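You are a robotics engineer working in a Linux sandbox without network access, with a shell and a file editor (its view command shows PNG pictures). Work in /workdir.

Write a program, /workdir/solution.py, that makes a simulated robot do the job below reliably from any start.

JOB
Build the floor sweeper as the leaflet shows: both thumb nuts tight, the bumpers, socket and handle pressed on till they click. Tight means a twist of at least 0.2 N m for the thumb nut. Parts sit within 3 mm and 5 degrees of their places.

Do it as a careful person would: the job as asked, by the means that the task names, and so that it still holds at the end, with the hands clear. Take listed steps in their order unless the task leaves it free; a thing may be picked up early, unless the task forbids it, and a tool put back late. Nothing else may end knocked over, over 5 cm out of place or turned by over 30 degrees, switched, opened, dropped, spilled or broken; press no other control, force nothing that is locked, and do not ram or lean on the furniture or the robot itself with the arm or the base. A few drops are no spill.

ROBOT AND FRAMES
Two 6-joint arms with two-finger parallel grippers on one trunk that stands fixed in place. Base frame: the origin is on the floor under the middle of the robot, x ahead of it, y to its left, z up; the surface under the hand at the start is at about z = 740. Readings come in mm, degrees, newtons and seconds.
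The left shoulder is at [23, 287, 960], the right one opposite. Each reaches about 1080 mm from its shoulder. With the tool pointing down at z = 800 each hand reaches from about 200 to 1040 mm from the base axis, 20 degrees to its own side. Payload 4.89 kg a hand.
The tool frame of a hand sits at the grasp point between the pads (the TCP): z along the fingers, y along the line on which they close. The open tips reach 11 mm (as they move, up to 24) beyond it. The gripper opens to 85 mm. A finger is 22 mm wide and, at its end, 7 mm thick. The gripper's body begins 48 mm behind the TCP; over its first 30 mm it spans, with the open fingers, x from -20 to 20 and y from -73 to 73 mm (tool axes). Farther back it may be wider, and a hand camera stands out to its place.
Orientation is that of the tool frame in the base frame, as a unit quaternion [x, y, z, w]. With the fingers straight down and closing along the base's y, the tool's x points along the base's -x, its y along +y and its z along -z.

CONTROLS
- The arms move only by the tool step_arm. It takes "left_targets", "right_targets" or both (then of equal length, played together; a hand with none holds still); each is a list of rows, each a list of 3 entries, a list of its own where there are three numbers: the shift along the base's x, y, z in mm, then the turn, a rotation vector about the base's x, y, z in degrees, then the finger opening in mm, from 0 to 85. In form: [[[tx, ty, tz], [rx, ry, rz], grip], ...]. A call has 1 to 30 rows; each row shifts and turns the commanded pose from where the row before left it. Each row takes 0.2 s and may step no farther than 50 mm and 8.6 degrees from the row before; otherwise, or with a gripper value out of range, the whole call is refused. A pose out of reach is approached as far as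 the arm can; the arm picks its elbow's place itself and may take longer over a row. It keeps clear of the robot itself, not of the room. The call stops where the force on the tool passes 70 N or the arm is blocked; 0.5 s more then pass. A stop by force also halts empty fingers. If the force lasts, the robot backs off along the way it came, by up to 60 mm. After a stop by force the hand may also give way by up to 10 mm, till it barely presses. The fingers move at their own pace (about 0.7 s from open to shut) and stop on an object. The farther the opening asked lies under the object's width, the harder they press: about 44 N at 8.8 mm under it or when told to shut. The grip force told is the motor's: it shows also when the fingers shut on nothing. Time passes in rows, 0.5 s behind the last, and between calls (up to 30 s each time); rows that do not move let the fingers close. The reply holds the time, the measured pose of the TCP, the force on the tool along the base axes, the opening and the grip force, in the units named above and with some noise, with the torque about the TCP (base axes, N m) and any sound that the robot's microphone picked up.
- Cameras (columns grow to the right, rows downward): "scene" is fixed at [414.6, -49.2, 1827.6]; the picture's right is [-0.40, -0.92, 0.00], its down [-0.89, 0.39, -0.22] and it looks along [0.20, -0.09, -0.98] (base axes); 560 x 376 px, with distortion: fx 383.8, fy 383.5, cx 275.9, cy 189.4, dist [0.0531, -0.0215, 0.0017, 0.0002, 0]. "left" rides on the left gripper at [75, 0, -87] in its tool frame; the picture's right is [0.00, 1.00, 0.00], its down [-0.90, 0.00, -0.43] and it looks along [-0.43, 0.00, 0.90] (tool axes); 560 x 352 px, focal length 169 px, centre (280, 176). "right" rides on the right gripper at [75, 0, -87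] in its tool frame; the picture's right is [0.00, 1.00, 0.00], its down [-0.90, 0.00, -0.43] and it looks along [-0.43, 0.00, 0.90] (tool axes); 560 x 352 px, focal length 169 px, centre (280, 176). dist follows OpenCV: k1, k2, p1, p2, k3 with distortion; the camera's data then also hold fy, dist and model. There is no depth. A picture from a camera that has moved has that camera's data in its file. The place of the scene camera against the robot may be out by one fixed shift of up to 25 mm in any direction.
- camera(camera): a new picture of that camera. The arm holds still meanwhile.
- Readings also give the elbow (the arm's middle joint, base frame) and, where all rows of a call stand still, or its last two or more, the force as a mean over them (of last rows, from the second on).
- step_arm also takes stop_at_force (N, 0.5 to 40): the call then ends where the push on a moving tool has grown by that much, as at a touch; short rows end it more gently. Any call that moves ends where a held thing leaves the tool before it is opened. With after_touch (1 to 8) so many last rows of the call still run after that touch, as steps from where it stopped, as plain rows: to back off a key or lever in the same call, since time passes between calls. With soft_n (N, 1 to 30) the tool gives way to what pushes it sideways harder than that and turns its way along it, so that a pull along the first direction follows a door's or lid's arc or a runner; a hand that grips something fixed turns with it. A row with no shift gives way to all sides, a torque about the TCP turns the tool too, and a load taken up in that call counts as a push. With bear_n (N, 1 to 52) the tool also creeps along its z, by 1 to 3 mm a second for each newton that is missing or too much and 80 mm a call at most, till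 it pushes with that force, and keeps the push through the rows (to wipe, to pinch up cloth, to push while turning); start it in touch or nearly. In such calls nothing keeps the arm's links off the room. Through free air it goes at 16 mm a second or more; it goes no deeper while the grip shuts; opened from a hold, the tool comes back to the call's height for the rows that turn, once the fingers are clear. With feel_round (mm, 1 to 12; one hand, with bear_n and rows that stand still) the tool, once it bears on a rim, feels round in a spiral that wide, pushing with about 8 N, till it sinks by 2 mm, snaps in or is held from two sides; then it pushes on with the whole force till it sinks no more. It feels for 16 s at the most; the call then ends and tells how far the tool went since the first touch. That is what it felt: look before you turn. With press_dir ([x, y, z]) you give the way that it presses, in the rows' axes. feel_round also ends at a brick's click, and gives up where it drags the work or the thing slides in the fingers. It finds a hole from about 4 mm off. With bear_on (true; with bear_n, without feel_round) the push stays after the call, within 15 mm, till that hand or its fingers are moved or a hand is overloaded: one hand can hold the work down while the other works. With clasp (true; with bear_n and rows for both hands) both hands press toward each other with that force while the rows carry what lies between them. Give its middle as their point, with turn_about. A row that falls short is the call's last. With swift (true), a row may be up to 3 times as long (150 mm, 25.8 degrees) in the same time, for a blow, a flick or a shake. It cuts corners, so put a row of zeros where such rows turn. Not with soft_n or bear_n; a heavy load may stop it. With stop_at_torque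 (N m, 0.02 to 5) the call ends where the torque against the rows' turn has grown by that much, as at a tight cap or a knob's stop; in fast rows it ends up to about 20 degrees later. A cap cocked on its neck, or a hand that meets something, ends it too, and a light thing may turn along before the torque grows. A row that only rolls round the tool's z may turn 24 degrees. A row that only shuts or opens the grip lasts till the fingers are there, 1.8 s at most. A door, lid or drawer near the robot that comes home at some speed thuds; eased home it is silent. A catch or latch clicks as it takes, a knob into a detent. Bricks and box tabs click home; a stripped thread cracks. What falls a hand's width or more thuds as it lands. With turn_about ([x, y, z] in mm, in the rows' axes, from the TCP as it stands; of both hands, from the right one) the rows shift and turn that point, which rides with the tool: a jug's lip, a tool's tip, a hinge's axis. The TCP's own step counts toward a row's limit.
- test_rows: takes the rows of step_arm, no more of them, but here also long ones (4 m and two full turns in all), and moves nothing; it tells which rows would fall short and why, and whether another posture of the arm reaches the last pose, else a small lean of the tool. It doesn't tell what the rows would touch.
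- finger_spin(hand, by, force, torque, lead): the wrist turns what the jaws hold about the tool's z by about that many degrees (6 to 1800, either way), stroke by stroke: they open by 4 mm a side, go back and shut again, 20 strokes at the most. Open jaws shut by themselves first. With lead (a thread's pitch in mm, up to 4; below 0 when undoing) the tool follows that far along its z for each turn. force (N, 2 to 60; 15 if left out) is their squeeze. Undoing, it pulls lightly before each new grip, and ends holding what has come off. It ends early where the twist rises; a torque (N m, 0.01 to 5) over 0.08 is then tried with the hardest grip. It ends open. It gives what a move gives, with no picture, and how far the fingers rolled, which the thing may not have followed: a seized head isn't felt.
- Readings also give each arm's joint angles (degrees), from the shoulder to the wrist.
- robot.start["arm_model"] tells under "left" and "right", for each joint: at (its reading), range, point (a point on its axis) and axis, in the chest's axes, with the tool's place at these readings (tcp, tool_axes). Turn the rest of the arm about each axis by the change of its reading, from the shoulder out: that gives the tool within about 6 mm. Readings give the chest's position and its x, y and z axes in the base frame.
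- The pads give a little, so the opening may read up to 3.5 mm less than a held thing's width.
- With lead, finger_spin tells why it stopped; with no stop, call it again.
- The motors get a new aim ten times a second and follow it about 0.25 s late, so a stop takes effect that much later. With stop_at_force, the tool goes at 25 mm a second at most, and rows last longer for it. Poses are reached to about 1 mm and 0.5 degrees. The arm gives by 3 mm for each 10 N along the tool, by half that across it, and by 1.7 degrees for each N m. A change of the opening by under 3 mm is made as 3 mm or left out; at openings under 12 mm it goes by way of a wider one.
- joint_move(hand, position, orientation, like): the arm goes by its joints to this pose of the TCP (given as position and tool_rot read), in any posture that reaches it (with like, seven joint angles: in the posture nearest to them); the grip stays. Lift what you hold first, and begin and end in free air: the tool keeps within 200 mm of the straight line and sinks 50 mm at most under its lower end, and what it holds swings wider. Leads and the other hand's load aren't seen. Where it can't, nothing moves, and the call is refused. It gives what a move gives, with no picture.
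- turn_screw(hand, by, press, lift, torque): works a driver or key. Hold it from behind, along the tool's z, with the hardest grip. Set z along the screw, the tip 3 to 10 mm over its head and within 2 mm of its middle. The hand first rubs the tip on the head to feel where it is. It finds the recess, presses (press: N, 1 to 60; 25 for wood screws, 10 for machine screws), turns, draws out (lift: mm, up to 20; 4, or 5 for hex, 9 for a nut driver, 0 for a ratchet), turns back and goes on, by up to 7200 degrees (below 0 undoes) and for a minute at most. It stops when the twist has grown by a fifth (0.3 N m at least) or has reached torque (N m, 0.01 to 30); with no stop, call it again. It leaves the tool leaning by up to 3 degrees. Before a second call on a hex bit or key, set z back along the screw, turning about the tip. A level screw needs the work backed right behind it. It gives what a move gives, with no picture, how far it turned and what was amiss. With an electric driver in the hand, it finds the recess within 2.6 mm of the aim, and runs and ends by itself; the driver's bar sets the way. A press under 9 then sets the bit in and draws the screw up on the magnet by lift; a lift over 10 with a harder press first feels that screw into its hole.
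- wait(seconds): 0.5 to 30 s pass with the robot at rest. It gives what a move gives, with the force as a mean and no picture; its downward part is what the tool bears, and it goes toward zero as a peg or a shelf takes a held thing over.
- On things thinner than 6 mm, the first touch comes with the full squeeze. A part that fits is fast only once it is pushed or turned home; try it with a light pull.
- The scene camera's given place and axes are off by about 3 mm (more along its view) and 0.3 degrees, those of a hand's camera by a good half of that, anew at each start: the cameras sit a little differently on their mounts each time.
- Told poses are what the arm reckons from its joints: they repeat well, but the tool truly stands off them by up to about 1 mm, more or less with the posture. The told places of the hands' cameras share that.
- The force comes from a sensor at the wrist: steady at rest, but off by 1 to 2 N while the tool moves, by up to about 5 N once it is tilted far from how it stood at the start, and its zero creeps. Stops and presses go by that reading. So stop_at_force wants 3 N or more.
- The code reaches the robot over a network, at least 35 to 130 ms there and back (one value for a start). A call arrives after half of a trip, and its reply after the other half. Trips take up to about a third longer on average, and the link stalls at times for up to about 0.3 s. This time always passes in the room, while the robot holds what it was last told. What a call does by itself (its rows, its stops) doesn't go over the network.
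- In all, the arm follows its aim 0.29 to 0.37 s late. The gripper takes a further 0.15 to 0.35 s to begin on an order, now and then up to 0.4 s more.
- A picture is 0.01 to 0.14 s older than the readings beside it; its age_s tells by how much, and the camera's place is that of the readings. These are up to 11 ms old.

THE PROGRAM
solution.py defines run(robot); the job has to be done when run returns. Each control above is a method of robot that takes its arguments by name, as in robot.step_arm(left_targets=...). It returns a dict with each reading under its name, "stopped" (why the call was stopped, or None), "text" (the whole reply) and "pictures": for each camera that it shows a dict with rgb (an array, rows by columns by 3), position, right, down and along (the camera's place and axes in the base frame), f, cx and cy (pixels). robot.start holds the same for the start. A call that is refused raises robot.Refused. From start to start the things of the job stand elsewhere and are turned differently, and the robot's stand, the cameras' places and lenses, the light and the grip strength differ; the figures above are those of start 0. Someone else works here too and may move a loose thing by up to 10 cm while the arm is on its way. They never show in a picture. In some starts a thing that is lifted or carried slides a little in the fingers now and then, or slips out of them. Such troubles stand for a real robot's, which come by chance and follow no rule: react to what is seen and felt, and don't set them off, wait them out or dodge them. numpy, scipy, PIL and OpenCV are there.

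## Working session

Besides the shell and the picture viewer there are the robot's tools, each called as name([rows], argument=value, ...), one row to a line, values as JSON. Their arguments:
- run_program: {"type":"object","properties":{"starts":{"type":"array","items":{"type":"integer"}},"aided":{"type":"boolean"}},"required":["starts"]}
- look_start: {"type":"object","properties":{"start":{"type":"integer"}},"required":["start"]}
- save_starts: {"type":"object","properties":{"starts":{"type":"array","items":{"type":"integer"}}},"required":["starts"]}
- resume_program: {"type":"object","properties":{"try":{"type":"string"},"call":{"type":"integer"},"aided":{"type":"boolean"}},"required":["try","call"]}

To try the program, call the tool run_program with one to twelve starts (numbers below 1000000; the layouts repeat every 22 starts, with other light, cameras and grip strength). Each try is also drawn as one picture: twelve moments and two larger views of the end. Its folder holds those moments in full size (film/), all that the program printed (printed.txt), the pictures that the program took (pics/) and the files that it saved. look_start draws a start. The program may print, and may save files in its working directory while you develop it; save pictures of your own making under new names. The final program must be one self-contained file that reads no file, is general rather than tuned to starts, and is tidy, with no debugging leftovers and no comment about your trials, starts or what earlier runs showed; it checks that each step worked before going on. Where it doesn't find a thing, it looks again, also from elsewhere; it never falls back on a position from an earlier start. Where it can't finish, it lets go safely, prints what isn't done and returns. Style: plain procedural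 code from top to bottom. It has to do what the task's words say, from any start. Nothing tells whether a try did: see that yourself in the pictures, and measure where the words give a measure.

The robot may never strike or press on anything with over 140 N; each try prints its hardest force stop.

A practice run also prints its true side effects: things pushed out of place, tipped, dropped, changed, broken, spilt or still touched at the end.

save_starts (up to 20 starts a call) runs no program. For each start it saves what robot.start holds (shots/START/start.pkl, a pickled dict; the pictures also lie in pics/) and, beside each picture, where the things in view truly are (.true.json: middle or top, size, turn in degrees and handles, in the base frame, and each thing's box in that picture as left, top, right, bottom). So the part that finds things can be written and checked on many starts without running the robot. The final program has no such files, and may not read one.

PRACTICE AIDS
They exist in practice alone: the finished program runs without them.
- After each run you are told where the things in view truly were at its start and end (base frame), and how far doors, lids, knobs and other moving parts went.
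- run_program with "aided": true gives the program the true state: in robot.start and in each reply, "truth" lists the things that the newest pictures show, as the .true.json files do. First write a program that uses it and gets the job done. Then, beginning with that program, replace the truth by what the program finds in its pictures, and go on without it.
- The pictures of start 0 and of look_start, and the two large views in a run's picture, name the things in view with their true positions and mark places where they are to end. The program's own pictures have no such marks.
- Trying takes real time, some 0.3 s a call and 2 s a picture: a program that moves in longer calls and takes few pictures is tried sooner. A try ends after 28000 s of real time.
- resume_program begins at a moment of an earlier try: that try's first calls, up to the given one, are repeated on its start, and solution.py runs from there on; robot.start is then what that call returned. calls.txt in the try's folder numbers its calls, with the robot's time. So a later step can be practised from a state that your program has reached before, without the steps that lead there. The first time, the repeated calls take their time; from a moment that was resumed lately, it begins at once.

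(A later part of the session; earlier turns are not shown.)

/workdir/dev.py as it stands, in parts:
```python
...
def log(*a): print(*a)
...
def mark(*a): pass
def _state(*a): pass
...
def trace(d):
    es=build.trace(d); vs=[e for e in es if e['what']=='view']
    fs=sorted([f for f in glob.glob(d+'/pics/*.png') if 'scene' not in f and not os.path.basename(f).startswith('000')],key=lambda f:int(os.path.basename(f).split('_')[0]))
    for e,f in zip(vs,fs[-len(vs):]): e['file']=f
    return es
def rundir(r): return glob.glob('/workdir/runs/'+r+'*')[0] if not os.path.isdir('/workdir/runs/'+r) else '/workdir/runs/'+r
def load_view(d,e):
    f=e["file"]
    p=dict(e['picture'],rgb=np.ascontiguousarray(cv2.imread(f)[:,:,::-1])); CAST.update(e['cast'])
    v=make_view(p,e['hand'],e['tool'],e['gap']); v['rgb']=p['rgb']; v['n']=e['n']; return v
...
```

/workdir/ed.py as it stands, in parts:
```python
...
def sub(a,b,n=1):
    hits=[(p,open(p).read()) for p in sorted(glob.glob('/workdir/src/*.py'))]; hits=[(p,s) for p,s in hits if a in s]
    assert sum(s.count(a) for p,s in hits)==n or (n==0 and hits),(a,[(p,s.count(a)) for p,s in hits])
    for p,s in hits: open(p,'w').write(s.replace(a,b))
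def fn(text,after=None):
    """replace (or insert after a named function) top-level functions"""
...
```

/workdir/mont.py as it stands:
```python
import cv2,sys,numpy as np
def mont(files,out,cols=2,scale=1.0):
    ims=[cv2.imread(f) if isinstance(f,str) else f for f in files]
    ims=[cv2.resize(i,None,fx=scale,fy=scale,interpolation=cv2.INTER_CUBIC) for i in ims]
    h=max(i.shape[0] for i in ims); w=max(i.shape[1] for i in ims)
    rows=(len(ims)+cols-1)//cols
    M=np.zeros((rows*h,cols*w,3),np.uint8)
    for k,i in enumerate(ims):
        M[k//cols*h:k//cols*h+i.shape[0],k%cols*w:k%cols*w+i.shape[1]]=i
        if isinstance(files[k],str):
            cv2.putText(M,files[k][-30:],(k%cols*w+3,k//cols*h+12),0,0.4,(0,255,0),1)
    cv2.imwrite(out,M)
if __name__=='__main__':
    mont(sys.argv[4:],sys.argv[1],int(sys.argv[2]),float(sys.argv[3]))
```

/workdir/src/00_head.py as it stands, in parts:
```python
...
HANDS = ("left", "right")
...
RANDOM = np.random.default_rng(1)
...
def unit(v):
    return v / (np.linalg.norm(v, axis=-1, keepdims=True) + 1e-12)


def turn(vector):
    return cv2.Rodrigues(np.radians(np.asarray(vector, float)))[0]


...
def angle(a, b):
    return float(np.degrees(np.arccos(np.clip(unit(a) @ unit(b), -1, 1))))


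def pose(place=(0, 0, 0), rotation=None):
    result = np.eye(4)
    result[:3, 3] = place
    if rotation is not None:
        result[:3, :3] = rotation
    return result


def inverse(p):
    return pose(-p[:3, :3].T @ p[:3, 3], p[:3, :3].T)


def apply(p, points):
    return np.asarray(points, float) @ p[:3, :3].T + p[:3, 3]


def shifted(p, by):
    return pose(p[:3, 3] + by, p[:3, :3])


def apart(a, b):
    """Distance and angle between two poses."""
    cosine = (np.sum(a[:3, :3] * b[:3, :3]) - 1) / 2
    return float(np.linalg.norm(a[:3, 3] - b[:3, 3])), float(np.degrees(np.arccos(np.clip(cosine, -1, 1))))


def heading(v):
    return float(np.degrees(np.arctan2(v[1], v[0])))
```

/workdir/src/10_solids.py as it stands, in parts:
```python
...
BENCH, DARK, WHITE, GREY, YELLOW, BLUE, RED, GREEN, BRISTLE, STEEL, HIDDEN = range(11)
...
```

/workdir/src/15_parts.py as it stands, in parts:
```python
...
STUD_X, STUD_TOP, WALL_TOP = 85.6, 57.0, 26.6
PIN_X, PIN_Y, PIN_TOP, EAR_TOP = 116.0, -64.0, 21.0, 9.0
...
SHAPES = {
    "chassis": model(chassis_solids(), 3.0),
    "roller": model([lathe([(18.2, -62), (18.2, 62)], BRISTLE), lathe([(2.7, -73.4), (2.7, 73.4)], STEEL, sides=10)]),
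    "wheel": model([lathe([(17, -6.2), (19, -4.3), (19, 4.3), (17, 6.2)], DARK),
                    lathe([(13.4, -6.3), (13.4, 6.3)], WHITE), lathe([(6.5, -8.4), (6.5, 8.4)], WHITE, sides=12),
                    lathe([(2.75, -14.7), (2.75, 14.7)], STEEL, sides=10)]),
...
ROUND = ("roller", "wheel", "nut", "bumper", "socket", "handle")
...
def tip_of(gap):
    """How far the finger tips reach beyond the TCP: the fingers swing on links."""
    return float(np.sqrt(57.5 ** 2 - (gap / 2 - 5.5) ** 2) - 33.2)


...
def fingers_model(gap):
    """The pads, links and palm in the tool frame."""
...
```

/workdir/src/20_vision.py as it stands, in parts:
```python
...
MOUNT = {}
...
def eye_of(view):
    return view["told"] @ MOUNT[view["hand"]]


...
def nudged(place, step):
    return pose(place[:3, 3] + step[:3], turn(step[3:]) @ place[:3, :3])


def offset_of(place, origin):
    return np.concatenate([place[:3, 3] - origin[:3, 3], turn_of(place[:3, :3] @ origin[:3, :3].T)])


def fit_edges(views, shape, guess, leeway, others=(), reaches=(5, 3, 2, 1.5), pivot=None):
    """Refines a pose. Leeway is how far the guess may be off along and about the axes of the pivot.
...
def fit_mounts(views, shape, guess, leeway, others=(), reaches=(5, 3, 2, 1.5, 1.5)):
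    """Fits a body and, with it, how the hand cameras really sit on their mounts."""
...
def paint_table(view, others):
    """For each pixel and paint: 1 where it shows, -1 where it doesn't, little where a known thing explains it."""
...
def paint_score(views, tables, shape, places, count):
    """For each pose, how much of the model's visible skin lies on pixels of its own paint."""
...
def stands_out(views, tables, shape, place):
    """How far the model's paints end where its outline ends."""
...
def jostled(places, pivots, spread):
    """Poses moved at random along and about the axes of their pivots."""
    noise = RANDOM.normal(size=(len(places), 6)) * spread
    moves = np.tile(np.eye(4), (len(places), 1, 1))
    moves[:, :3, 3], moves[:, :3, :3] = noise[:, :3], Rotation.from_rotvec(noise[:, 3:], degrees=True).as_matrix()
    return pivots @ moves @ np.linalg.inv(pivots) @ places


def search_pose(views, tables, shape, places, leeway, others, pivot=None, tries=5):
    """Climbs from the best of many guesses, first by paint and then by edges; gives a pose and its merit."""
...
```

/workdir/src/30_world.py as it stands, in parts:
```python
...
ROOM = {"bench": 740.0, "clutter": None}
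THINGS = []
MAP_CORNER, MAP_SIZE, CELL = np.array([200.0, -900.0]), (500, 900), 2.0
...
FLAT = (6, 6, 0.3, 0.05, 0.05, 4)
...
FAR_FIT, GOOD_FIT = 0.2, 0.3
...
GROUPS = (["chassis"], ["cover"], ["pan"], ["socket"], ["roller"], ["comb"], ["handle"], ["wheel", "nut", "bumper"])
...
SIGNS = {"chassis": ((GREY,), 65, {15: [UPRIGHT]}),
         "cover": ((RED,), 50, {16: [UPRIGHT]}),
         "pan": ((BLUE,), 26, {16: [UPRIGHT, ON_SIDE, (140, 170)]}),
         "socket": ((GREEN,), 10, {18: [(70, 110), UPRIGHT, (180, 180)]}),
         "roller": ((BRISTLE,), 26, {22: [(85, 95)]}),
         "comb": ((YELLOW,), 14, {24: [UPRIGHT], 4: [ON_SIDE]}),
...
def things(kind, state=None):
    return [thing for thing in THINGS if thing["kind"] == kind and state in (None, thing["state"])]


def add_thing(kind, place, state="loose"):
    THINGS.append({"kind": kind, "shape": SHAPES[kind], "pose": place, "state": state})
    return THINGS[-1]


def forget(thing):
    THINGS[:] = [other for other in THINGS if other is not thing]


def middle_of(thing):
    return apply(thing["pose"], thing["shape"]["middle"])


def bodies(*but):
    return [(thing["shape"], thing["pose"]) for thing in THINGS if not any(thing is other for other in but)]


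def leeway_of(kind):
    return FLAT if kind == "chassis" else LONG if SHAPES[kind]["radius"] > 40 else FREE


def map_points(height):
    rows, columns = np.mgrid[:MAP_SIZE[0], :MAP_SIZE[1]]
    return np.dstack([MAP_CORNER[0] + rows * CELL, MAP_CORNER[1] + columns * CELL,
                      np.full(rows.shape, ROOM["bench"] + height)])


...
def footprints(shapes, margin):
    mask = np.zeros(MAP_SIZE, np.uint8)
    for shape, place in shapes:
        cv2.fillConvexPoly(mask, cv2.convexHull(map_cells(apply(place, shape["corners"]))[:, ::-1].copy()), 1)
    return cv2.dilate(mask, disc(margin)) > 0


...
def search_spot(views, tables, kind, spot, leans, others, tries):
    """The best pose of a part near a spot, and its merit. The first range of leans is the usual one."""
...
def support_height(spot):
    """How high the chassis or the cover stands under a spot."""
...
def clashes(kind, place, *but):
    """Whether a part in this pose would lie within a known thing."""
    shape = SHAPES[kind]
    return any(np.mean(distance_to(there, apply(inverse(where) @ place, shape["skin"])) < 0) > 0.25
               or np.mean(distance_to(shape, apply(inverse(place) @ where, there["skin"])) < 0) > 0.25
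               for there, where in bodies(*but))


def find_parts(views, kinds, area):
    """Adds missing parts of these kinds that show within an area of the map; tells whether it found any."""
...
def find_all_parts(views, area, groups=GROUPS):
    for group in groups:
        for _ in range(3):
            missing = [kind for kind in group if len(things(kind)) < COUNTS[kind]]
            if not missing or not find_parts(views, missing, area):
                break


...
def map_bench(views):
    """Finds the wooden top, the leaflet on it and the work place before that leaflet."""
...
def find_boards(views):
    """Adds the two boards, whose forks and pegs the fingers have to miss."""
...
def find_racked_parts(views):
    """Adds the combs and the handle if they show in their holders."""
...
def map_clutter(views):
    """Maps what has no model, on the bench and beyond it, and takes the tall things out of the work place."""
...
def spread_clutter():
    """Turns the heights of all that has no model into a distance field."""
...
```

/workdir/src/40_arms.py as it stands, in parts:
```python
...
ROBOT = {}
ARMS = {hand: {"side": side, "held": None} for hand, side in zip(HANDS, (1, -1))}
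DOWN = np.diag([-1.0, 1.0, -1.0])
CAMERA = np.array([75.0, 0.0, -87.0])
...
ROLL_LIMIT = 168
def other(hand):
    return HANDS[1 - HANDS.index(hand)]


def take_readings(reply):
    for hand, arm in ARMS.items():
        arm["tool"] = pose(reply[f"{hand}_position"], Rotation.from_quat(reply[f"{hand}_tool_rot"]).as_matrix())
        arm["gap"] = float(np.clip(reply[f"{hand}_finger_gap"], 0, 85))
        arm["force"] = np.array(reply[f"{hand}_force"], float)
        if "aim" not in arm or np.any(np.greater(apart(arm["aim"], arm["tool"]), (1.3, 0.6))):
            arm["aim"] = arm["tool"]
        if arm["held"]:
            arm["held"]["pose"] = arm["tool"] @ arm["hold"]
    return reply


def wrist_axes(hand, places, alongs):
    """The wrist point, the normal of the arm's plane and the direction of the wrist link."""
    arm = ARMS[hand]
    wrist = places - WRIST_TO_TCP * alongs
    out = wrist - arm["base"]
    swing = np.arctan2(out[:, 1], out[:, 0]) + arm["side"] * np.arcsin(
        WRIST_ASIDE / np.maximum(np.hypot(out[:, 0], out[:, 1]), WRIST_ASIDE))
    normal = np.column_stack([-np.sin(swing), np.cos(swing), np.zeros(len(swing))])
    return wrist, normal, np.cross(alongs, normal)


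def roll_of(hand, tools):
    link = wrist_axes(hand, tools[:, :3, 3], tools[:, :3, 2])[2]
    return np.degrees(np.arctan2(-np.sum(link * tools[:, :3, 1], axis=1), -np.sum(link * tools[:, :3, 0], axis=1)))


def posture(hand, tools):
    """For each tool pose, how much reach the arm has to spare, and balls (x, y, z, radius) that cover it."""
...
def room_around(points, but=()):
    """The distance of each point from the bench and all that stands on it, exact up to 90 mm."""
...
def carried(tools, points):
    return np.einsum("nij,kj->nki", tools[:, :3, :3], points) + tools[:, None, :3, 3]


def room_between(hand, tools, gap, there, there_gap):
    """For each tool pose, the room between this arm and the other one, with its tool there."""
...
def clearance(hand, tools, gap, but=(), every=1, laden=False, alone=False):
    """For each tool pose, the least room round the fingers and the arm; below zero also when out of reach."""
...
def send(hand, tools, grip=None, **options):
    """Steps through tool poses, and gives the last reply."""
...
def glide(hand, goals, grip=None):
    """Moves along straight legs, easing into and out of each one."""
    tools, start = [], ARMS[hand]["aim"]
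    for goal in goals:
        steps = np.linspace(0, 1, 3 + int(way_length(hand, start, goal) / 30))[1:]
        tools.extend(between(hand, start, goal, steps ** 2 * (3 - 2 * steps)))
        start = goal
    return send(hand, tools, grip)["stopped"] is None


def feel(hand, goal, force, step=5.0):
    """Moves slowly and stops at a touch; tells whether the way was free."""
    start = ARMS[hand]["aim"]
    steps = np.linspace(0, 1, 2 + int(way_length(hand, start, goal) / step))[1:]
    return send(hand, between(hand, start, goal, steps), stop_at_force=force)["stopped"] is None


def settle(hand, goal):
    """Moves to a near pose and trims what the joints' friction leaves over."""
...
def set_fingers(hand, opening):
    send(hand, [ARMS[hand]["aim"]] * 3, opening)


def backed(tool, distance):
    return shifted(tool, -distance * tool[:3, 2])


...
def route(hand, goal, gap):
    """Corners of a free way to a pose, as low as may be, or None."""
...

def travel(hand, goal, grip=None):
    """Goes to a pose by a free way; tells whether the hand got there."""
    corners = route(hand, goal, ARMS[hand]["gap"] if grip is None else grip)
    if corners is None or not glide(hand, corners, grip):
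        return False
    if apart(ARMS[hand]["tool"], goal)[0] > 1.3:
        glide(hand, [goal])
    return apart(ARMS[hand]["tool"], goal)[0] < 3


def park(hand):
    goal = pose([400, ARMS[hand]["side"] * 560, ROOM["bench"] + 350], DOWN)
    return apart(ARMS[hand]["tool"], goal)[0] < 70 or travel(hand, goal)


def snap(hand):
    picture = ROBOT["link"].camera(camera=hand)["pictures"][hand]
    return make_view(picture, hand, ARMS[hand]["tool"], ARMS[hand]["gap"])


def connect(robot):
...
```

View /workdir/runs/007_start0/film.png

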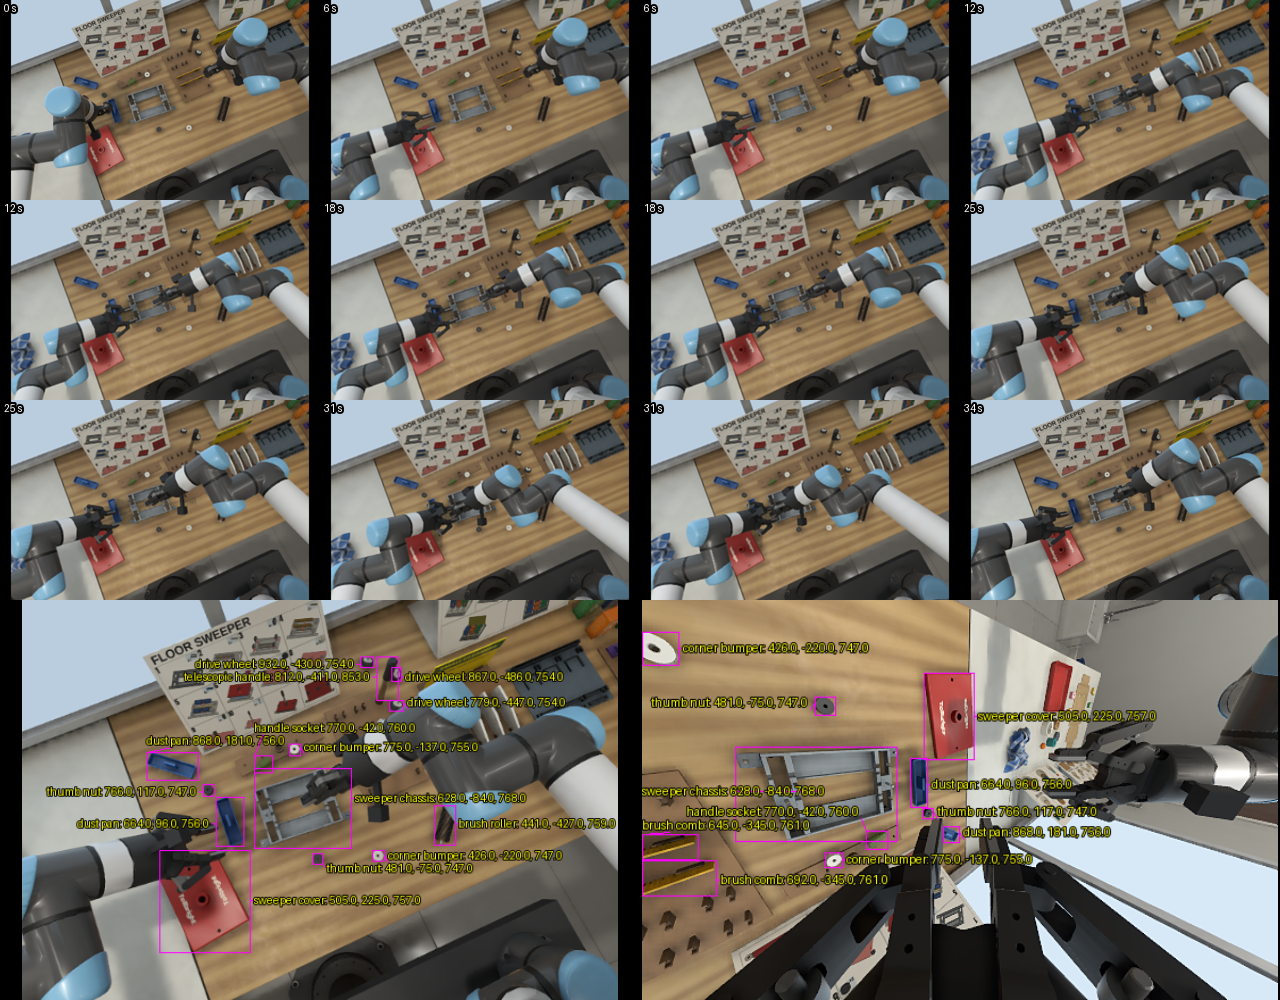

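```bash
cd /workdir && python3 - <<'E'
from ed import *
fn('''
def require(condition, trouble):
    if not condition:
        raise RuntimeError(trouble)
''',after='other')
fn('''
def take_readings(reply):
    for hand, arm in ARMS.items():
        arm["tool"] = pose(reply[f"{hand}_position"], Rotation.from_quat(reply[f"{hand}_tool_rot"]).as_matrix())
        arm["gap"] = float(np.clip(reply[f"{hand}_finger_gap"], 0, 85))
        arm["force"] = np.array(reply[f"{hand}_force"], float)
        if "aim" not in arm or np.any(np.greater(apart(arm["aim"], arm["tool"]), (1.3, 0.6))):
            arm["aim"] = arm["tool"]
    for hand, arm in ARMS.items():
        if arm["held"]:
            arm["held"]["pose"] = arm["tool"] @ arm["hold"]
            if arm["gap"] < arm["width"] / 2 - 2:
                give_up_hold(hand)
    return reply


def give_up_hold(hand):
    """Notes that the fingers are empty; the part is expected on the bench under them."""
    thing, ARMS[hand]["held"] = ARMS[hand]["held"], None
    spot = middle_of(thing)
    thing["pose"] = shifted(thing["pose"], Z * (ROOM["bench"] + support_height(spot) + 12 - spot[2]))
    raise RuntimeError(f"the {thing['kind']} is no longer in the fingers")
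''')
fn('''
def travel(hand, goal, grip=None):
    """Goes to a pose by a free way; tells whether there was one."""
    corners = route(hand, goal, ARMS[hand]["gap"] if grip is None else grip)
    if corners is None:
        return False
    glide(hand, corners, grip)
    if apart(ARMS[hand]["tool"], goal)[0] > 1.3:
        glide(hand, [goal])
    return apart(ARMS[hand]["tool"], goal)[0] < 3
''')
sub('''    return send(hand, tools, grip)["stopped"] is None
''','''    stopped = send(hand, tools, grip)["stopped"]
    require(not stopped, f"a move was stopped: {stopped}")
''')
sub('''               for there, where in bodies(*but))''','''               for there, where in bodies(*things("rack"), *things("strip"), *but))''')
E
cat > src/50_looking.py <<'E'
# ---------------------------------------------------------------- looking

SURVEY = ((560, 420, 0), (560, 100, 0), (760, 120, 70), (800, 330, 100), (800, 480, 100))
IN_HAND = (2, 0.7, 2, 1, 6, 1)


def survey_views(scatter=0):
    """Pictures of the whole bench, from above everything that stands on it."""
    views, height = [], ROOM["bench"] + 360
    for hand, arm in ARMS.items():
        travel(hand, pose([*arm["tool"][:2, 3], height], arm["tool"][:3, :3]))
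    for hand, arm in ARMS.items():
        park(other(hand))
        for x, y, yaw in SURVEY + RANDOM.uniform(-scatter, 0, (len(SURVEY), 3)):
            if travel(hand, pose([x, arm["side"] * y, height], turn(Z * arm["side"] * yaw) @ DOWN), 85):
                views.append(snap(hand))
    return views


def take_stock():
    """Maps the bench and finds the parts on it."""
    views = survey_views()
    map_bench(views)
    find_parts(views, ["chassis"], ROOM["station"])
    for chassis in things("chassis"):
        chassis["pose"] = fit_mounts(views, chassis["shape"], chassis["pose"], FLAT, bodies(chassis), (3, 2, 1.5))
    find_all_parts(views, ROOM["station"], GROUPS[:5])
    map_clutter(views)
    find_boards(views)
    find_racked_parts(views)
    find_all_parts(views, ROOM["station"])
    spread_clutter()


def nearest_hand(point):
    return "left" if point[1] > 0 else "right"


def look_at(hand, points, taken=(), but=()):
    """A close picture of some points from another side than the views taken, in a list that may be empty."""
    middle, count, now = points.mean(axis=0), 500, ARMS[hand]["tool"]
    tools = np.tile(np.eye(4), (count, 1, 1))
    turns = np.column_stack([RANDOM.uniform(0, 360, count), RANDOM.normal(size=(count, 2)) * 14])
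    tools[:, :3, :3] = Rotation.from_euler("zxy", turns, degrees=True).as_matrix() @ DOWN
    sights = np.einsum("nij,nj->ni", tools[:, :3, :3], unit(RANDOM.uniform((-0.5, -0.4, 1), (0, 0.4, 1), (count, 3))))
    far = RANDOM.uniform(135, 260, count) + np.ptp(points[:, 2]) / 3
    tools[:, :3, 3] = middle - far[:, None] * sights - tools[:, :3, :3] @ CAMERA
    x, y, z = np.moveaxis(carried(np.linalg.inv(tools), points) - CAMERA, 2, 0)
    cost = far / 50 + 3 * np.mean((x > 0.33 * z) | (x < -0.7 * z) | (np.abs(y) > 1.1 * z), axis=1)
    cost += np.linalg.norm(tools[:, :3, 3] - now[:3, 3], axis=1) / 400 + 4 * (1 + tools[:, 2, 2])
    cost += np.abs(roll_of(hand, tools) - roll_of(hand, now[None])) / 150 + 10 * np.maximum(0, sights[:, 2] + 0.9)
    for view in taken:
        cost += 25 * np.maximum(0, sights @ unit(middle - eye_of(view)[:3, 3]) - 0.82)
    gap = ARMS[hand]["gap"] if ARMS[hand]["held"] else 85
    free = (k for k in np.argsort(cost) if clearance(hand, tools[k:k + 1], gap, every=9, laden=True)[0] > 18
            and room_around(middle - np.arange(40, 130, 10)[:, None] * sights[k], but).min() > 5)
    for k in itertools.islice(free, 3):
        if travel(hand, tools[k], None if ARMS[hand]["held"] else 85):
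            return [snap(hand)]
    return []


def close_views(hand, thing, count):
    park(other(hand))
    views = []
    for _ in range(count):
        views += look_at(hand, apply(thing["pose"], thing["shape"]["skin"][:60]), views, [thing])
    return views


def refind(thing, views):
    """Fits a part anew at about its place; tells whether it is there."""
    kind, shape, others = thing["kind"], thing["shape"], bodies(thing)
    tables = [paint_table(view, others) for view in views]
    place, merit = search_pose(views, tables, shape, thing["pose"][None], leeway_of(kind), others)
    found = [(place, merit * stands_out(views, tables, shape, place))]
    if found[0][1] < 0.6 or shape["radius"] < 40:
        marked = apply(thing["pose"], shape["skin"][shape["skin_paint"] != STEEL]).mean(axis=0)
        found += [search_spot(views, tables, kind, marked, leans, others, 3) for leans in SIGNS[kind][2].values()]
    place, merit = max(found, key=lambda entry: entry[1])
    log("refind", kind, place[:3, 3], place[:3, 2], [entry[1] for entry in found], "moved", apart(place, thing["pose"])[0])
    mark("refind", views, kind, place)
    if merit < GOOD_FIT or clashes(kind, place, thing):
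        return False
    thing["pose"] = place
    return True


def search_bench(kind, thorough):
    """Looks for a missing part all over the bench, from above or from close by."""
    views = survey_views(60)
    if thorough:
        views, spots = [], map_points(80)[50::90, 45::90][ROOM["station"][50::90, 45::90]]
        for spot in sorted(spots, key=lambda spot: spot[1]):
            park(other(nearest_hand(spot)))
            views += look_at(nearest_hand(spot), spot[None])
    group = next(group for group in GROUPS if kind in group)
    for thing in [thing for name in group for thing in things(name, "loose")]:
        forget(thing)
    find_all_parts(views, ROOM["station"])
    spread_clutter()


def locate(kind):
    """A loose part of a kind, just seen from close by."""
    searches = 0
    for _ in range(8):
        if not things(kind, "loose"):
            require(searches < 2, f"no {kind} was found")
            search_bench(kind, searches > 0)
            searches += 1
            continue
        thing = min(things(kind, "loose"), key=lambda thing: (thing["tries"], middle_of(thing)[0]))
        spot = middle_of(thing)
        views = close_views(nearest_hand(spot), thing, 2)
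        if views and refind(thing, views):
            if np.linalg.norm(middle_of(thing) - spot) < 25:
                return thing
        else:
            forget(thing)
            near = np.linalg.norm(map_points(0)[..., :2] - spot[:2], axis=2) < 150
            if views:
                find_parts(views, [kind], ROOM["station"] & near)
    raise RuntimeError(f"no {kind} was found")


def calibrate():
    """Measures the chassis from close by, and with it how the hand cameras sit."""
    chassis = locate("chassis")
    views = [view for hand in HANDS for view in close_views(hand, chassis, 3)]
    for view in views:
        place, share = fit_edges([view], chassis["shape"], chassis["pose"], FLAT, bodies(chassis))
        require(share > GOOD_FIT and apart(place, chassis["pose"])[0] < 5, "the chassis is not where it was")
    chassis["pose"] = fit_mounts(views, chassis["shape"], chassis["pose"], FLAT, bodies(chassis), (3, 2, 1.5, 1.5))
    chassis["state"] = "built"
    log("mounts", [offset_of(MOUNT[hand], np.eye(4)) for hand in HANDS], chassis["pose"][:3, 3])
    mark("calibrate", views, "chassis", chassis["pose"])


def sweeper():
    """The part by which the sweeper is best seen."""
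    return (things("cover", "built") or things("chassis"))[0]


def move_sweeper(place):
    move = place @ inverse(sweeper()["pose"])
    for thing in THINGS:
        if thing["state"] == "built":
            thing["pose"] = move @ thing["pose"]


def follow_sweeper(views):
    """Corrects the place of the sweeper, which stands loose; tells whether it showed about where it was."""
    lead, chassis = sweeper(), things("chassis")[0]
    level = pose(lead["pose"][:3, 3], turn(Z * heading(lead["pose"][:3, 0])))
    place, share = fit_edges(views, lead["shape"], level, (4, 4, 0.3, 0.02, 0.02, 2), bodies(lead), (4, 2.5, 1.5, 1.5))
    log("follow", lead["kind"], offset_of(place, lead["pose"]), share)
    mark("follow", views, lead["kind"], place)
    if share > 0.45:
        move_sweeper(place)
    return share > 0.45


def refind_sweeper(hand):
    """Looks for the sweeper round the place where it stood."""
    lead, views = sweeper(), []
    for _ in range(3):
        views += look_at(hand, apply(lead["pose"], lead["shape"]["skin"][:60] * [1.6, 2, 0] + Z * 60), views)
    others = bodies(*(thing for thing in THINGS if thing["state"] == "built"))
    tables = [paint_table(view, others) for view in views]
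    guesses = jostled(np.tile(lead["pose"], (20000, 1, 1)), lead["pose"], (50, 50, 0, 0, 0, 20))
    guesses[0] = lead["pose"]
    place, merit = search_pose(views, tables, lead["shape"], guesses, FLAT, others, tries=8)
    log("refind sweeper", offset_of(place, lead["pose"]), merit)
    require(merit > FAR_FIT, "the sweeper was not found")
    move_sweeper(place)
    require(follow_sweeper(views), "the sweeper was not found")


def check_hold(hand, view):
    """Measures how a part sits in the fingers."""
    arm = ARMS[hand]
    thing = arm["held"]
    shape, others, pads = thing["shape"], bodies(thing), backed(arm["tool"], 6 - tip_of(arm["gap"]))
    tables = [paint_table(view, [])]
    place, share = fit_edges([view], shape, thing["pose"], IN_HAND, others, (3, 2, 1.5), pads)
    merit = share * (0.5 + 0.5 * paint_score([view], tables, shape, place[None], 400)[1][0])
    if merit < 0.6:
        guesses = jostled(np.tile(thing["pose"], (1500, 1, 1)), pads, (5, 0.5, 5, 0.5, 15, 0.5))
        slid, better = search_pose([view], tables, shape, guesses, IN_HAND, others, pads)
        log("   hold search", merit, better)
        if better > merit + 0.1:
            place, merit = slid, better
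    log("hold", thing["kind"], offset_of(inverse(arm["tool"]) @ place, arm["hold"]), merit)
    mark("hold", [view], thing["kind"], place)
    if merit < 0.1 and arm["gap"] < 2:
        give_up_hold(hand)
    if merit > GOOD_FIT:
        arm["hold"], thing["pose"] = inverse(arm["tool"]) @ place, place


E
cat > src/60_planning.py <<'E'
# ---------------------------------------------------------------- choosing grasps

# A pinch: a point of the part, the line on which the fingers close, the way they point, how far that may
# swing about the line, the width between the pads, and how far the tips may reach past the point.
ALL_ROUND = range(0, 181, 15)
PINCHES = {
    "roller": [((0, 0, 0), Y, X, (0, -20, 20, -40, 40), 36.4, (8, 5))],
    "wheel": [((13, 0, 0), Z, -X, (0,), 12.6, (5,)), ((0, 0, 0), Y, Z, ALL_ROUND, 38, (7, 4))],
    "comb": [((0, 0, 8), Y, -Z, (0, -15, 15), 3.1, (6,))],
    "pan": [((0, 0, 27), Y, -Z, (0, -15, 15, -30, 30), 6, (6,))],
    "cover": [((0, 0, 27), turn(Z * yaw) @ X, -Z, (0,), 31.4, (8,)) for yaw in range(0, 180, 30)],
    "nut": [((0, 0, 2), Y, -Z, ALL_ROUND, 26.8, (5, 2.5))],
    "bumper": [((0, 0, 0), Y, Z, ALL_ROUND, 27.2, (3.5, 1))],
    "socket": [((0, 0, 12), Y, -Z, ALL_ROUND, 24.2, (7, 3))],
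    "handle": [((0, 0, 190), Y, -Z, (0, 20, 40, 60), 21.6, (14,))],
}
# A fit: how far above its seat a part first meets anything, from what height it may fall home,
# and how far the tool may lean.
FITS = {"roller": (10, 5, 45), "wheel": (14, 3, 40), "comb": (15, 10, 30), "pan": (20, 8, 40), "cover": (31, 2, 30),
        "nut": (15, 0, 9), "bumper": (12, 6, 35), "socket": (18, 8, 62), "handle": (24, 0, 65)}
REVERSIBLE = ("roller", "wheel", "bumper")
STAND_OFF = 45.0


@functools.cache
def grasps_of(kind):
    """All the ways to hold a part: a cost, a width, and tool poses in its frame that are alike by its roundness."""
    spins = np.array([pose(rotation=turn(Z * spin)) for spin in (range(0, 360, 10) if kind in ROUND else [0])])
    grasps = []
    for point, closing, pointing, swings, width, depths in PINCHES[kind]:
        for swing, depth, side in itertools.product(swings, depths, (1, -1)):
            along = turn(closing * swing) @ pointing
            axes = np.column_stack([np.cross(side * closing, along), side * closing, along])
            tool = pose(point + along * (depth - tip_of(width)), axes)
            grasps.append(((depths[0] - depth) / 4, width, spins @ tool))
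    return grasps


def pose_cost(hand, tools):
    """How awkward tool poses are; infinite out of reach."""
    spare = posture(hand, tools)[0]
    cost = 3 * (1 + tools[:, 2, 2]) + 0.5 * (roll_of(hand, tools) / ROLL_LIMIT) ** 4 + 5 / np.maximum(spare, 1)
    return np.where(spare > 0, cost, np.inf)


def room_cost(room):
    return np.where(room > 0.4, 2 / (np.abs(room) + 0.5), np.inf)


def plan_placing(hand, thing, hold, width, seat):
    """The best way to put a part on its seat: a cost, the part's pose there, and the height for letting go."""
    kind = thing["kind"]
    entry, fall, lean = FITS[kind]
    turns = itertools.product((0, 180) if kind in REVERSIBLE else [0], range(0, 360, 10 if kind in ROUND else 180))
    places = np.array([seat @ pose(rotation=turn(X * flip) @ turn(Z * spin)) for flip, spin in turns])
    tools = places @ inverse(hold)
    costs = np.where(-tools[:, 2, 2] > np.cos(np.radians(lean)), pose_cost(hand, tools), np.inf)
    best, rises = (np.inf, None, None), np.arange(fall + 1.0)
    for k in np.argsort(costs):
        if costs[k] >= best[0]:
            break
        way = np.array([shifted(tools[k], Z * rise) for rise in (*rises, entry + 40)])
        room = clearance(hand, way, width + 5, [thing], every=2, alone=True)
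        total = costs[k] + rises / 5 + room_cost(np.minimum(room[:-1], room[-1]))
        if total.min() < best[0]:
            best = (total.min(), places[k], rises[total.argmin()])
    return best


def meeting_pose(giver, taker_tool, spot):
    """A pose of the giving hand in which both tools slope down alike; the taker's tool is given in its frame."""
    across = unit(Z - taker_tool[:3, 2])
    down = unit(Z + taker_tool[:3, 2] - 0.01 * (X - across * across[0]))
    side = -ARMS[giver]["side"] * Y
    return pose(spot, np.column_stack([side, -Z, np.cross(Z, side)]) @ np.array([across, down, np.cross(across, down)]))


def plan_handover(giver, kind, hold, width, placing_costs):
    """The best grasp with which the other hand can take a part over: a cost, a width and a pose in the part's frame."""
    taker, options, best = other(giver), [], (np.inf, None, None)
    for (cost, span, grasps), onward in zip(grasps_of(kind), placing_costs):
        facing = (hold @ grasps)[:, 2, 2]
        options += [(cost + onward + abs(f + 0.6), span, grasp) for f, grasp in zip(facing, grasps) if f < 0.3]
    for cost, span, grasp in sorted(options, key=lambda option: option[0]):
        if cost + 0.2 >= best[0]:
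            break
        tool = meeting_pose(giver, hold @ grasp, [550, 0, ROOM["bench"] + 150])
        way = np.array([backed(tool @ hold @ grasp, back) for back in (0, 15)])
        cost += room_cost(room_between(taker, way, span + 4, tool, width + 4).min() - 2)
        if cost < best[0]:
            best = (cost, span, grasp)
    return best


def placing_costs(hand, thing, seat):
    return [plan_placing(hand, thing, inverse(grasps[0]), width, seat)[0] for _, width, grasps in grasps_of(thing["kind"])]


def plan_pick(thing, seat):
    """The best hand, grasp, width and opening for a part, counting what it takes to get it to its seat."""
    kind, options, best = thing["kind"], [], (np.inf, None)
    direct = {hand: placing_costs(hand, thing, seat) for hand in HANDS}
    for hand in HANDS:
        for (cost, width, grasps), onward in zip(grasps_of(kind), direct[hand]):
            tools = thing["pose"] @ grasps
            costs = np.where(tools[:, 2, 2] < -0.3, cost + pose_cost(hand, tools), np.inf)
            if onward == np.inf and costs.min() < np.inf:
                onward = min(12, 2 + plan_handover(hand, kind, inverse(grasps[0]), width, direct[other(hand)])[0])
            costs += onward + 0.3 * (hand != nearest_hand(middle_of(thing)))
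            costs += RANDOM.uniform(0, min(thing["tries"], 3), len(costs))
            options += [(total, hand, grasp, width) for total, grasp in zip(costs, grasps)]
    for cost, hand, grasp, width in sorted(options, key=lambda option: option[0]):
        if cost + 0.2 >= best[0]:
            break
        tool = thing["pose"] @ grasp
        shut = clearance(hand, np.array([tool, shifted(tool, Z * 25)]), width, [thing], every=4, alone=True).min()
        way = np.array([backed(tool, back) for back in (0, 10, 25, STAND_OFF)])
        for play, extra in ((14, 0), (7, 0.6)):
            if cost + extra + room_cost(shut) < best[0]:
                room = clearance(hand, way, width + play, [thing], every=2, alone=True).min()
                total = cost + extra + room_cost(min(room, shut))
                if total < best[0]:
                    best = (total, (hand, grasp, width, width + play))
                    log("   pick option", hand, cost, total, width, play, room, shut, tool[:3, 2])
    require(best[1], f"the fingers can't get at the {kind}")
    return best[1]


E
cat > src/70_handling.py <<'E'
# ---------------------------------------------------------------- handling

def take(hand, thing, grasp, width):
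    """From the stand-off: looks once more, moves in and shuts the fingers on a part."""
    arm, view = ARMS[hand], snap(hand)
    twin = ARMS[other(hand)]
    others = bodies(thing) + [(fingers_model(round(twin["gap"])), twin["tool"])]
    place, share = fit_edges([view], thing["shape"], thing["pose"], (0.7, 0.7, 0.4, 1, 1, 1), others, (3, 2, 1.5))
    shown = paint_score([view], [paint_table(view, others[-1:])], thing["shape"], place[None], 400)[1][0]
    log("take", thing["kind"], offset_of(place, thing["pose"]), share, shown)
    mark("take", [view], thing["kind"], place)
    if share < GOOD_FIT or shown < -0.2:
        require(twin["held"], f"the {thing['kind']} is not where it was")
        place = thing["pose"]
    goal = place @ grasp
    glide(hand, [backed(goal, 32)])
    if feel(hand, goal, 6):
        settle(hand, goal)
    require(apart(arm["tool"], goal)[0] < 2.5, f"the fingers met something on the way to the {thing['kind']}")
    set_fingers(hand, 0)
    if abs(arm["gap"] - width + 1) > 4:
        set_fingers(hand, width + 14)
        raise RuntimeError(f"the fingers did not shut on the {thing['kind']} as planned")
    arm.update(held=thing, hold=inverse(grasp), width=width)


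def let_go(hand, play=5):
    arm = ARMS[hand]
    arm["held"] = None
    set_fingers(hand, arm["width"] + play)


def pick_up(thing, seat):
    """Lifts a part off the bench; gives the hand that holds it."""
    try:
        hand, grasp, width, opening = plan_pick(thing, seat)
    finally:
        thing["tries"] += 1
    park(other(hand))
    require(travel(hand, backed(thing["pose"] @ grasp, STAND_OFF), opening), f"no way leads to the {thing['kind']}")
    take(hand, thing, grasp, width)
    glide(hand, [shifted(ARMS[hand]["aim"], Z * 30)])
    check_hold(hand, snap(hand))
    return hand


def free_spots(margin):
    """Points of the bench in reach of both hands, those with much room round them first."""
    points = map_points(0)
    taken = footprints(bodies(*(arm["held"] for arm in ARMS.values())), 0) | (ROOM["height"] > 0)
    room = ndimage.distance_transform_edt(ROOM["station"] & ROOM["top"] & ~taken) * CELL
    merit = np.minimum(room, margin) - np.linalg.norm(points[..., :2] - [560, 0], axis=2) / 8
    return points[::10, ::10].reshape(-1, 3)[np.argsort(-merit[::10, ::10], axis=None)]


def hand_over(giver, seat):
    """Passes a part to the other hand, so that it is held in a way that suits its seat."""
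    taker, arm = other(giver), ARMS[giver]
    thing = arm["held"]
    _, width, grasp = plan_handover(giver, thing["kind"], arm["hold"], arm["width"], placing_costs(taker, thing, seat))
    if grasp is None:
        put_down(giver)
        raise RuntimeError(f"the {thing['kind']} has to be taken anew")
    for attempt, spot in enumerate(np.repeat(free_spots(60)[:50], 6, axis=0)):
        tool = meeting_pose(giver, arm["hold"] @ grasp, spot + Z * RANDOM.uniform(70, 90 + 2 * attempt))
        tool = nudged(tool, RANDOM.normal(size=6) * min(attempt, 20))
        way = np.array([backed(tool @ arm["hold"] @ grasp, back) for back in (0, STAND_OFF)])
        if (clearance(giver, np.array([tool, backed(tool, STAND_OFF)]), arm["width"], every=9, laden=True, alone=True).min() > 20
                and clearance(taker, way, width + 14, every=9, alone=True).min() > 20
                and room_between(taker, way, width + 4, tool, arm["width"]).min() > 1):
            break
    else:
        raise RuntimeError("the hands have no room to meet")
    log("handover", attempt, tool[:3, 3], tool[:3, 2], way[0][:3, 2])
    require(travel(giver, tool), "no way leads to where the hands meet")
    check_hold(giver, snap(giver))
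    require(travel(taker, backed(thing["pose"] @ grasp, STAND_OFF), width + 12), "no way leads to where the hands meet")
    take(taker, thing, grasp, width)
    let_go(giver, 10)
    glide(giver, [backed(arm["aim"], STAND_OFF)])
    check_hold(taker, snap(taker))
    return taker


def put_down(hand):
    """Lays a held part on a free spot of the bench."""
    arm = ARMS[hand]
    for spot in free_spots(arm["held"]["shape"]["radius"] + 50)[:5]:
        lowest = apply(arm["held"]["pose"], arm["held"]["shape"]["corners"])[:, 2].min()
        goal = shifted(arm["tool"], spot - [*middle_of(arm["held"])[:2], lowest])
        if travel(hand, shifted(goal, Z * 25)):
            feel(hand, shifted(goal, -Z * 5), 4)
            let_go(hand, 14)
            glide(hand, [backed(arm["aim"], STAND_OFF)])
            return


E
cat > src/80_building.py <<'E'
# ---------------------------------------------------------------- building

LYING = turn(Y * 90)
STEPS = ([("roller", pose((0, 0, 19.3), LYING))]
         + [("wheel", pose((x, y, 19.8), LYING)) for x in (-84, 84) for y in (-40, 40)]
         + [("comb", pose((0, y, 25))) for y in (-25, 25)]
         + [("pan", pose((0, y, 7))) for y in (-50.3, 50.3)]
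         + [("cover", pose((0, 0, WALL_TOP)))]
         + [("nut", pose((x, 0, 50.1))) for x in (-STUD_X, STUD_X)]
         + [("bumper", pose((x, PIN_Y, 16))) for x in (-PIN_X, PIN_X)]
         + [("socket", pose((0, 0, 40))), ("handle", pose((0, 0, 40)))])


def base_of(kind):
    """The pose of the part that takes a part of this kind."""
    return things("cover" if kind in ("socket", "handle") else "chassis")[0]["pose"]


def fetch(kind, seat):
    """Gets a part into a hand that can seat it; gives that hand, the part's pose on its base, and the height for letting go."""
    hand = next((hand for hand in HANDS if ARMS[hand]["held"]), None)
    if hand is None:
        hand = pick_up(locate(kind), base_of(kind) @ seat)
    for _ in range(3):
        arm = ARMS[hand]
        cost, place, rise = plan_placing(hand, arm["held"], arm["hold"], arm["width"], base_of(kind) @ seat)
        log("placing", hand, cost, rise)
        if cost < np.inf:
            return hand, inverse(base_of(kind)) @ place, rise
        hand = hand_over(hand, base_of(kind) @ seat)
    raise RuntimeError(f"the {kind} can't be held in a way that suits its seat")


def over_seat(hand, seat, height):
    """The tool pose in which the held part is that high over its seat."""
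    arm = ARMS[hand]
    return shifted(base_of(arm["held"]["kind"]) @ seat @ inverse(arm["hold"]), Z * height)


def sight_seat(hand):
    """Measures the held part and the sweeper in one picture."""
    view = snap(hand)
    check_hold(hand, view)
    return follow_sweeper([view])


def bring_over(hand, seat):
    """Carries a part to a little above its seat, by way of a look straight down at that seat."""
    kind = ARMS[hand]["held"]["kind"]
    height = FITS[kind][0] + 35
    park(other(hand))
    goal = over_seat(hand, seat, height)
    aside = shifted(goal, Z * 15 - goal[:3, 0] * [1, 1, 0] * (120 if kind == "cover" else 45))
    if clearance(hand, aside[None], ARMS[hand]["gap"], every=9, laden=True)[0] > 12 and travel(hand, aside):
        views = [snap(hand)]
    else:
        views = look_at(hand, apply(sweeper()["pose"], sweeper()["shape"]["skin"][:60]))
    for view in views:
        check_hold(hand, view)
    if not follow_sweeper(views):
        refind_sweeper(hand)
    require(travel(hand, over_seat(hand, seat, height - 10)), f"no way leads to the seat of the {kind}")


def height_over(hand, seat):
    thing = ARMS[hand]["held"]
    return thing["pose"][2, 3] - (base_of(thing["kind"]) @ seat)[2, 3]


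def lower_in(hand, seat, rise, enough):
    """Lowers a held part into its seat, feeling for the way in, till it is low enough."""
    kind = ARMS[hand]["held"]["kind"]
    entry = FITS[kind][0]
    feel(hand, over_seat(hand, seat, entry + 5), 5)
    for attempt in range(7):
        sight_seat(hand)
        aside = turn(Z * 137 * attempt) @ X * 0.7 * np.sqrt(attempt)
        settle(hand, shifted(over_seat(hand, seat, entry + 3), aside))
        free = feel(hand, shifted(over_seat(hand, seat, rise or -1.5), aside), 6, 3)
        log("lowered", kind, attempt, free, height_over(hand, seat), rise, ARMS[hand]["force"])
        if free or height_over(hand, seat) < enough:
            return
        glide(hand, [shifted(ARMS[hand]["aim"], Z * max(3, entry + 5 - height_over(hand, seat)))])
    raise RuntimeError(f"the {kind} does not go into its seat")


def seat_error(kind, place, seat):
    """How far a part is from its seat, in mm and degrees, symmetry allowed for."""
    local = inverse(base_of(kind) @ seat) @ place
    middle = SHAPES[kind]["middle"]
    lean = angle(local[:3, 2] * (np.sign(local[2, 2]) if kind in REVERSIBLE else 1), Z)
    twist = 0 if kind in ROUND else angle(local[:3, 0] * np.sign(local[0, 0]), X)
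    return float(np.linalg.norm(apply(local, middle) - middle)), max(lean, twist)


def check_seated(hand, thing, seat):
    """Looks from two sides whether a part sits in its place, and counts it as built if it does."""
    kind, shape, views = thing["kind"], thing["shape"], [snap(hand)]
    thing["pose"] = base_of(kind) @ seat
    views += look_at(hand, apply(thing["pose"], shape["skin"][:60]), views, [thing])
    follow_sweeper(views)
    place, share = fit_edges(views, shape, base_of(kind) @ seat, (2, 2, 3, 3, 3, 3), bodies(thing), (4, 2.5, 1.5))
    off, turned = seat_error(kind, place, seat)
    log("SEATED?", kind, (inverse(base_of(kind)) @ place)[:3, 3], off, turned, share)
    mark("seated", views, kind, place)
    thing["pose"] = place
    require(share > GOOD_FIT and off < 2.8 and turned < 5, f"the {kind} does not sit in its place")
    thing["state"] = "built"


def lay_in(kind, seat):
    hand, seat, rise = fetch(kind, seat)
    thing = ARMS[hand]["held"]
    bring_over(hand, seat)
    lower_in(hand, seat, rise, rise + 3)
    let_go(hand)
    glide(hand, [backed(ARMS[hand]["aim"], 35)])
    set_fingers(hand, 70)
    check_seated(hand, thing, seat)


def withdraw():
    """Takes both hands out of whatever they were at."""
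    for hand, arm in ARMS.items():
        if clearance(hand, arm["tool"][None], arm["gap"], every=9, laden=True)[0] < 15:
            away = shifted(arm["aim"], Z * 30) if arm["held"] else backed(arm["aim"], 40)
            feel(hand, away, 15)


def do_step(kind, seat):
    """Does one step of the leaflet, and tries again after a setback; tells whether it worked."""
    for attempt in range(8):
        try:
            if attempt:
                withdraw()
            lay_in(kind, seat)
            return True
        except (RuntimeError, ROBOT["link"].Refused) as trouble:
            print(f"{kind}: {trouble}")
            log("TROUBLE", kind, trouble)
    return False
E
python3 - <<'E'
from ed import *
sub('"pose": place, "state": state})','"pose": place, "state": state, "tries": 0})')
E
cat > e4.py <<'E'
def devrun(robot):
    connect(robot); take_stock(); calibrate(); _state("stock")
    for kind,seat in STEPS[:10]:
        try:
            lay_in(kind,seat); _state(kind)
        except RuntimeError as e:
            print(kind,e); log("TROUBLE",kind,e); break
E
python3 build.py dev e4.py
cat > t5.py <<'E'
from dev import *
import dev
d=rundir('006_start22'); es=trace(d); vs=[load_view(d,e) for e in es if e['what']=='view'][:10]
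st=[e for e in es if e['what']=='state'][-1]
for h in HANDS: ARMS[h].update(st['arms'][h])
dev.log=lambda *a:0
dev.survey_views=lambda *a:vs
take_stock(); things('chassis')[0]['state']='built'
for kind,seat in STEPS:
    th=things(kind,'loose')[0]; t=time.time()
    try:
        hand,g,w,o=plan_pick(th,base_of(kind)@seat)
        c,place,rise=plan_placing(hand,th,inverse(g),w,base_of(kind)@seat)
        print(kind,hand,w,o,(th['pose']@g)[:3,2],'place',c,rise,None if place is None else (place@g)[:3,2],'%.1fs'%(time.time()-t))
    except RuntimeError as e: print(e,time.time()-t)
    th['pose']=base_of(kind)@seat; th['state']='built'
E
python3 t5.py
```

```text
1792 lines
roller right 36.4 50.4 [-0.04 -0.03 -1.  ] place 1.3914615411525264 4.0 [ 0. -0. -1.] 15.8s
the fingers can't get at the wheel 15.987419605255127
wheel right 38 52 [ 0.15  0.09 -0.98] place inf None None 13.9s
wheel right 38 52 [ 0.43 -0.4  -0.81] place inf None None 16.3s
wheel right 38 52 [ 0.11  0.06 -0.99] place inf None None 12.3s
comb right 3.1 17.1 [ 0. -0. -1.] place 2.311371115316409 8.0 [ 0. -0. -1.] 1.7s
comb right 3.1 17.1 [ 0.01 -0.   -1.  ] place 2.3108549248479715 8.0 [ 0. -0. -1.] 1.6s
pan left 6 20 [-0.03 -0.01 -1.  ] place 0.2960474490839226 0.0 [ 0. -0. -1.] 1.9s
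pan left 6 20 [ 0.03  0.45 -0.89] place 0.3167021636896667 0.0 [ 0. -0. -1.] 1.8s
cover left 31.4 45.4 [ 0.    0.01 -1.  ] place 0.2670912339988373 0.0 [ 0. -0. -1.] 0.7s
nut left 26.8 40.8 [ 0.02  0.4  -0.92] place 0.27746798720474075 0.0 [ 0. -0. -1.] 6.5s
nut right 26.8 40.8 [ 0.01 -0.11 -0.99] place inf None None 11.1s
bumper right 27.2 41.2 [ 0.01 -0.01 -1.  ] place 0.33521469954243416 0.0 [ 0. -0. -1.] 58.7s
bumper right 27.2 41.2 [-0.1   0.41 -0.9 ] place 0.4915976502557102 0.0 [ 0.02  0.26 -0.97] 62.0s
socket right 24.2 38.2 [-0.01  0.68 -0.73] place 1.1484145225628628 0.0 [ 0.5   0.5  -0.71] 61.0s
handle right 21.6 35.6 [ 0.  0. -1.] place 0.03476641173417088 0.0 [ 0. -0. -1.] 0.9s
```

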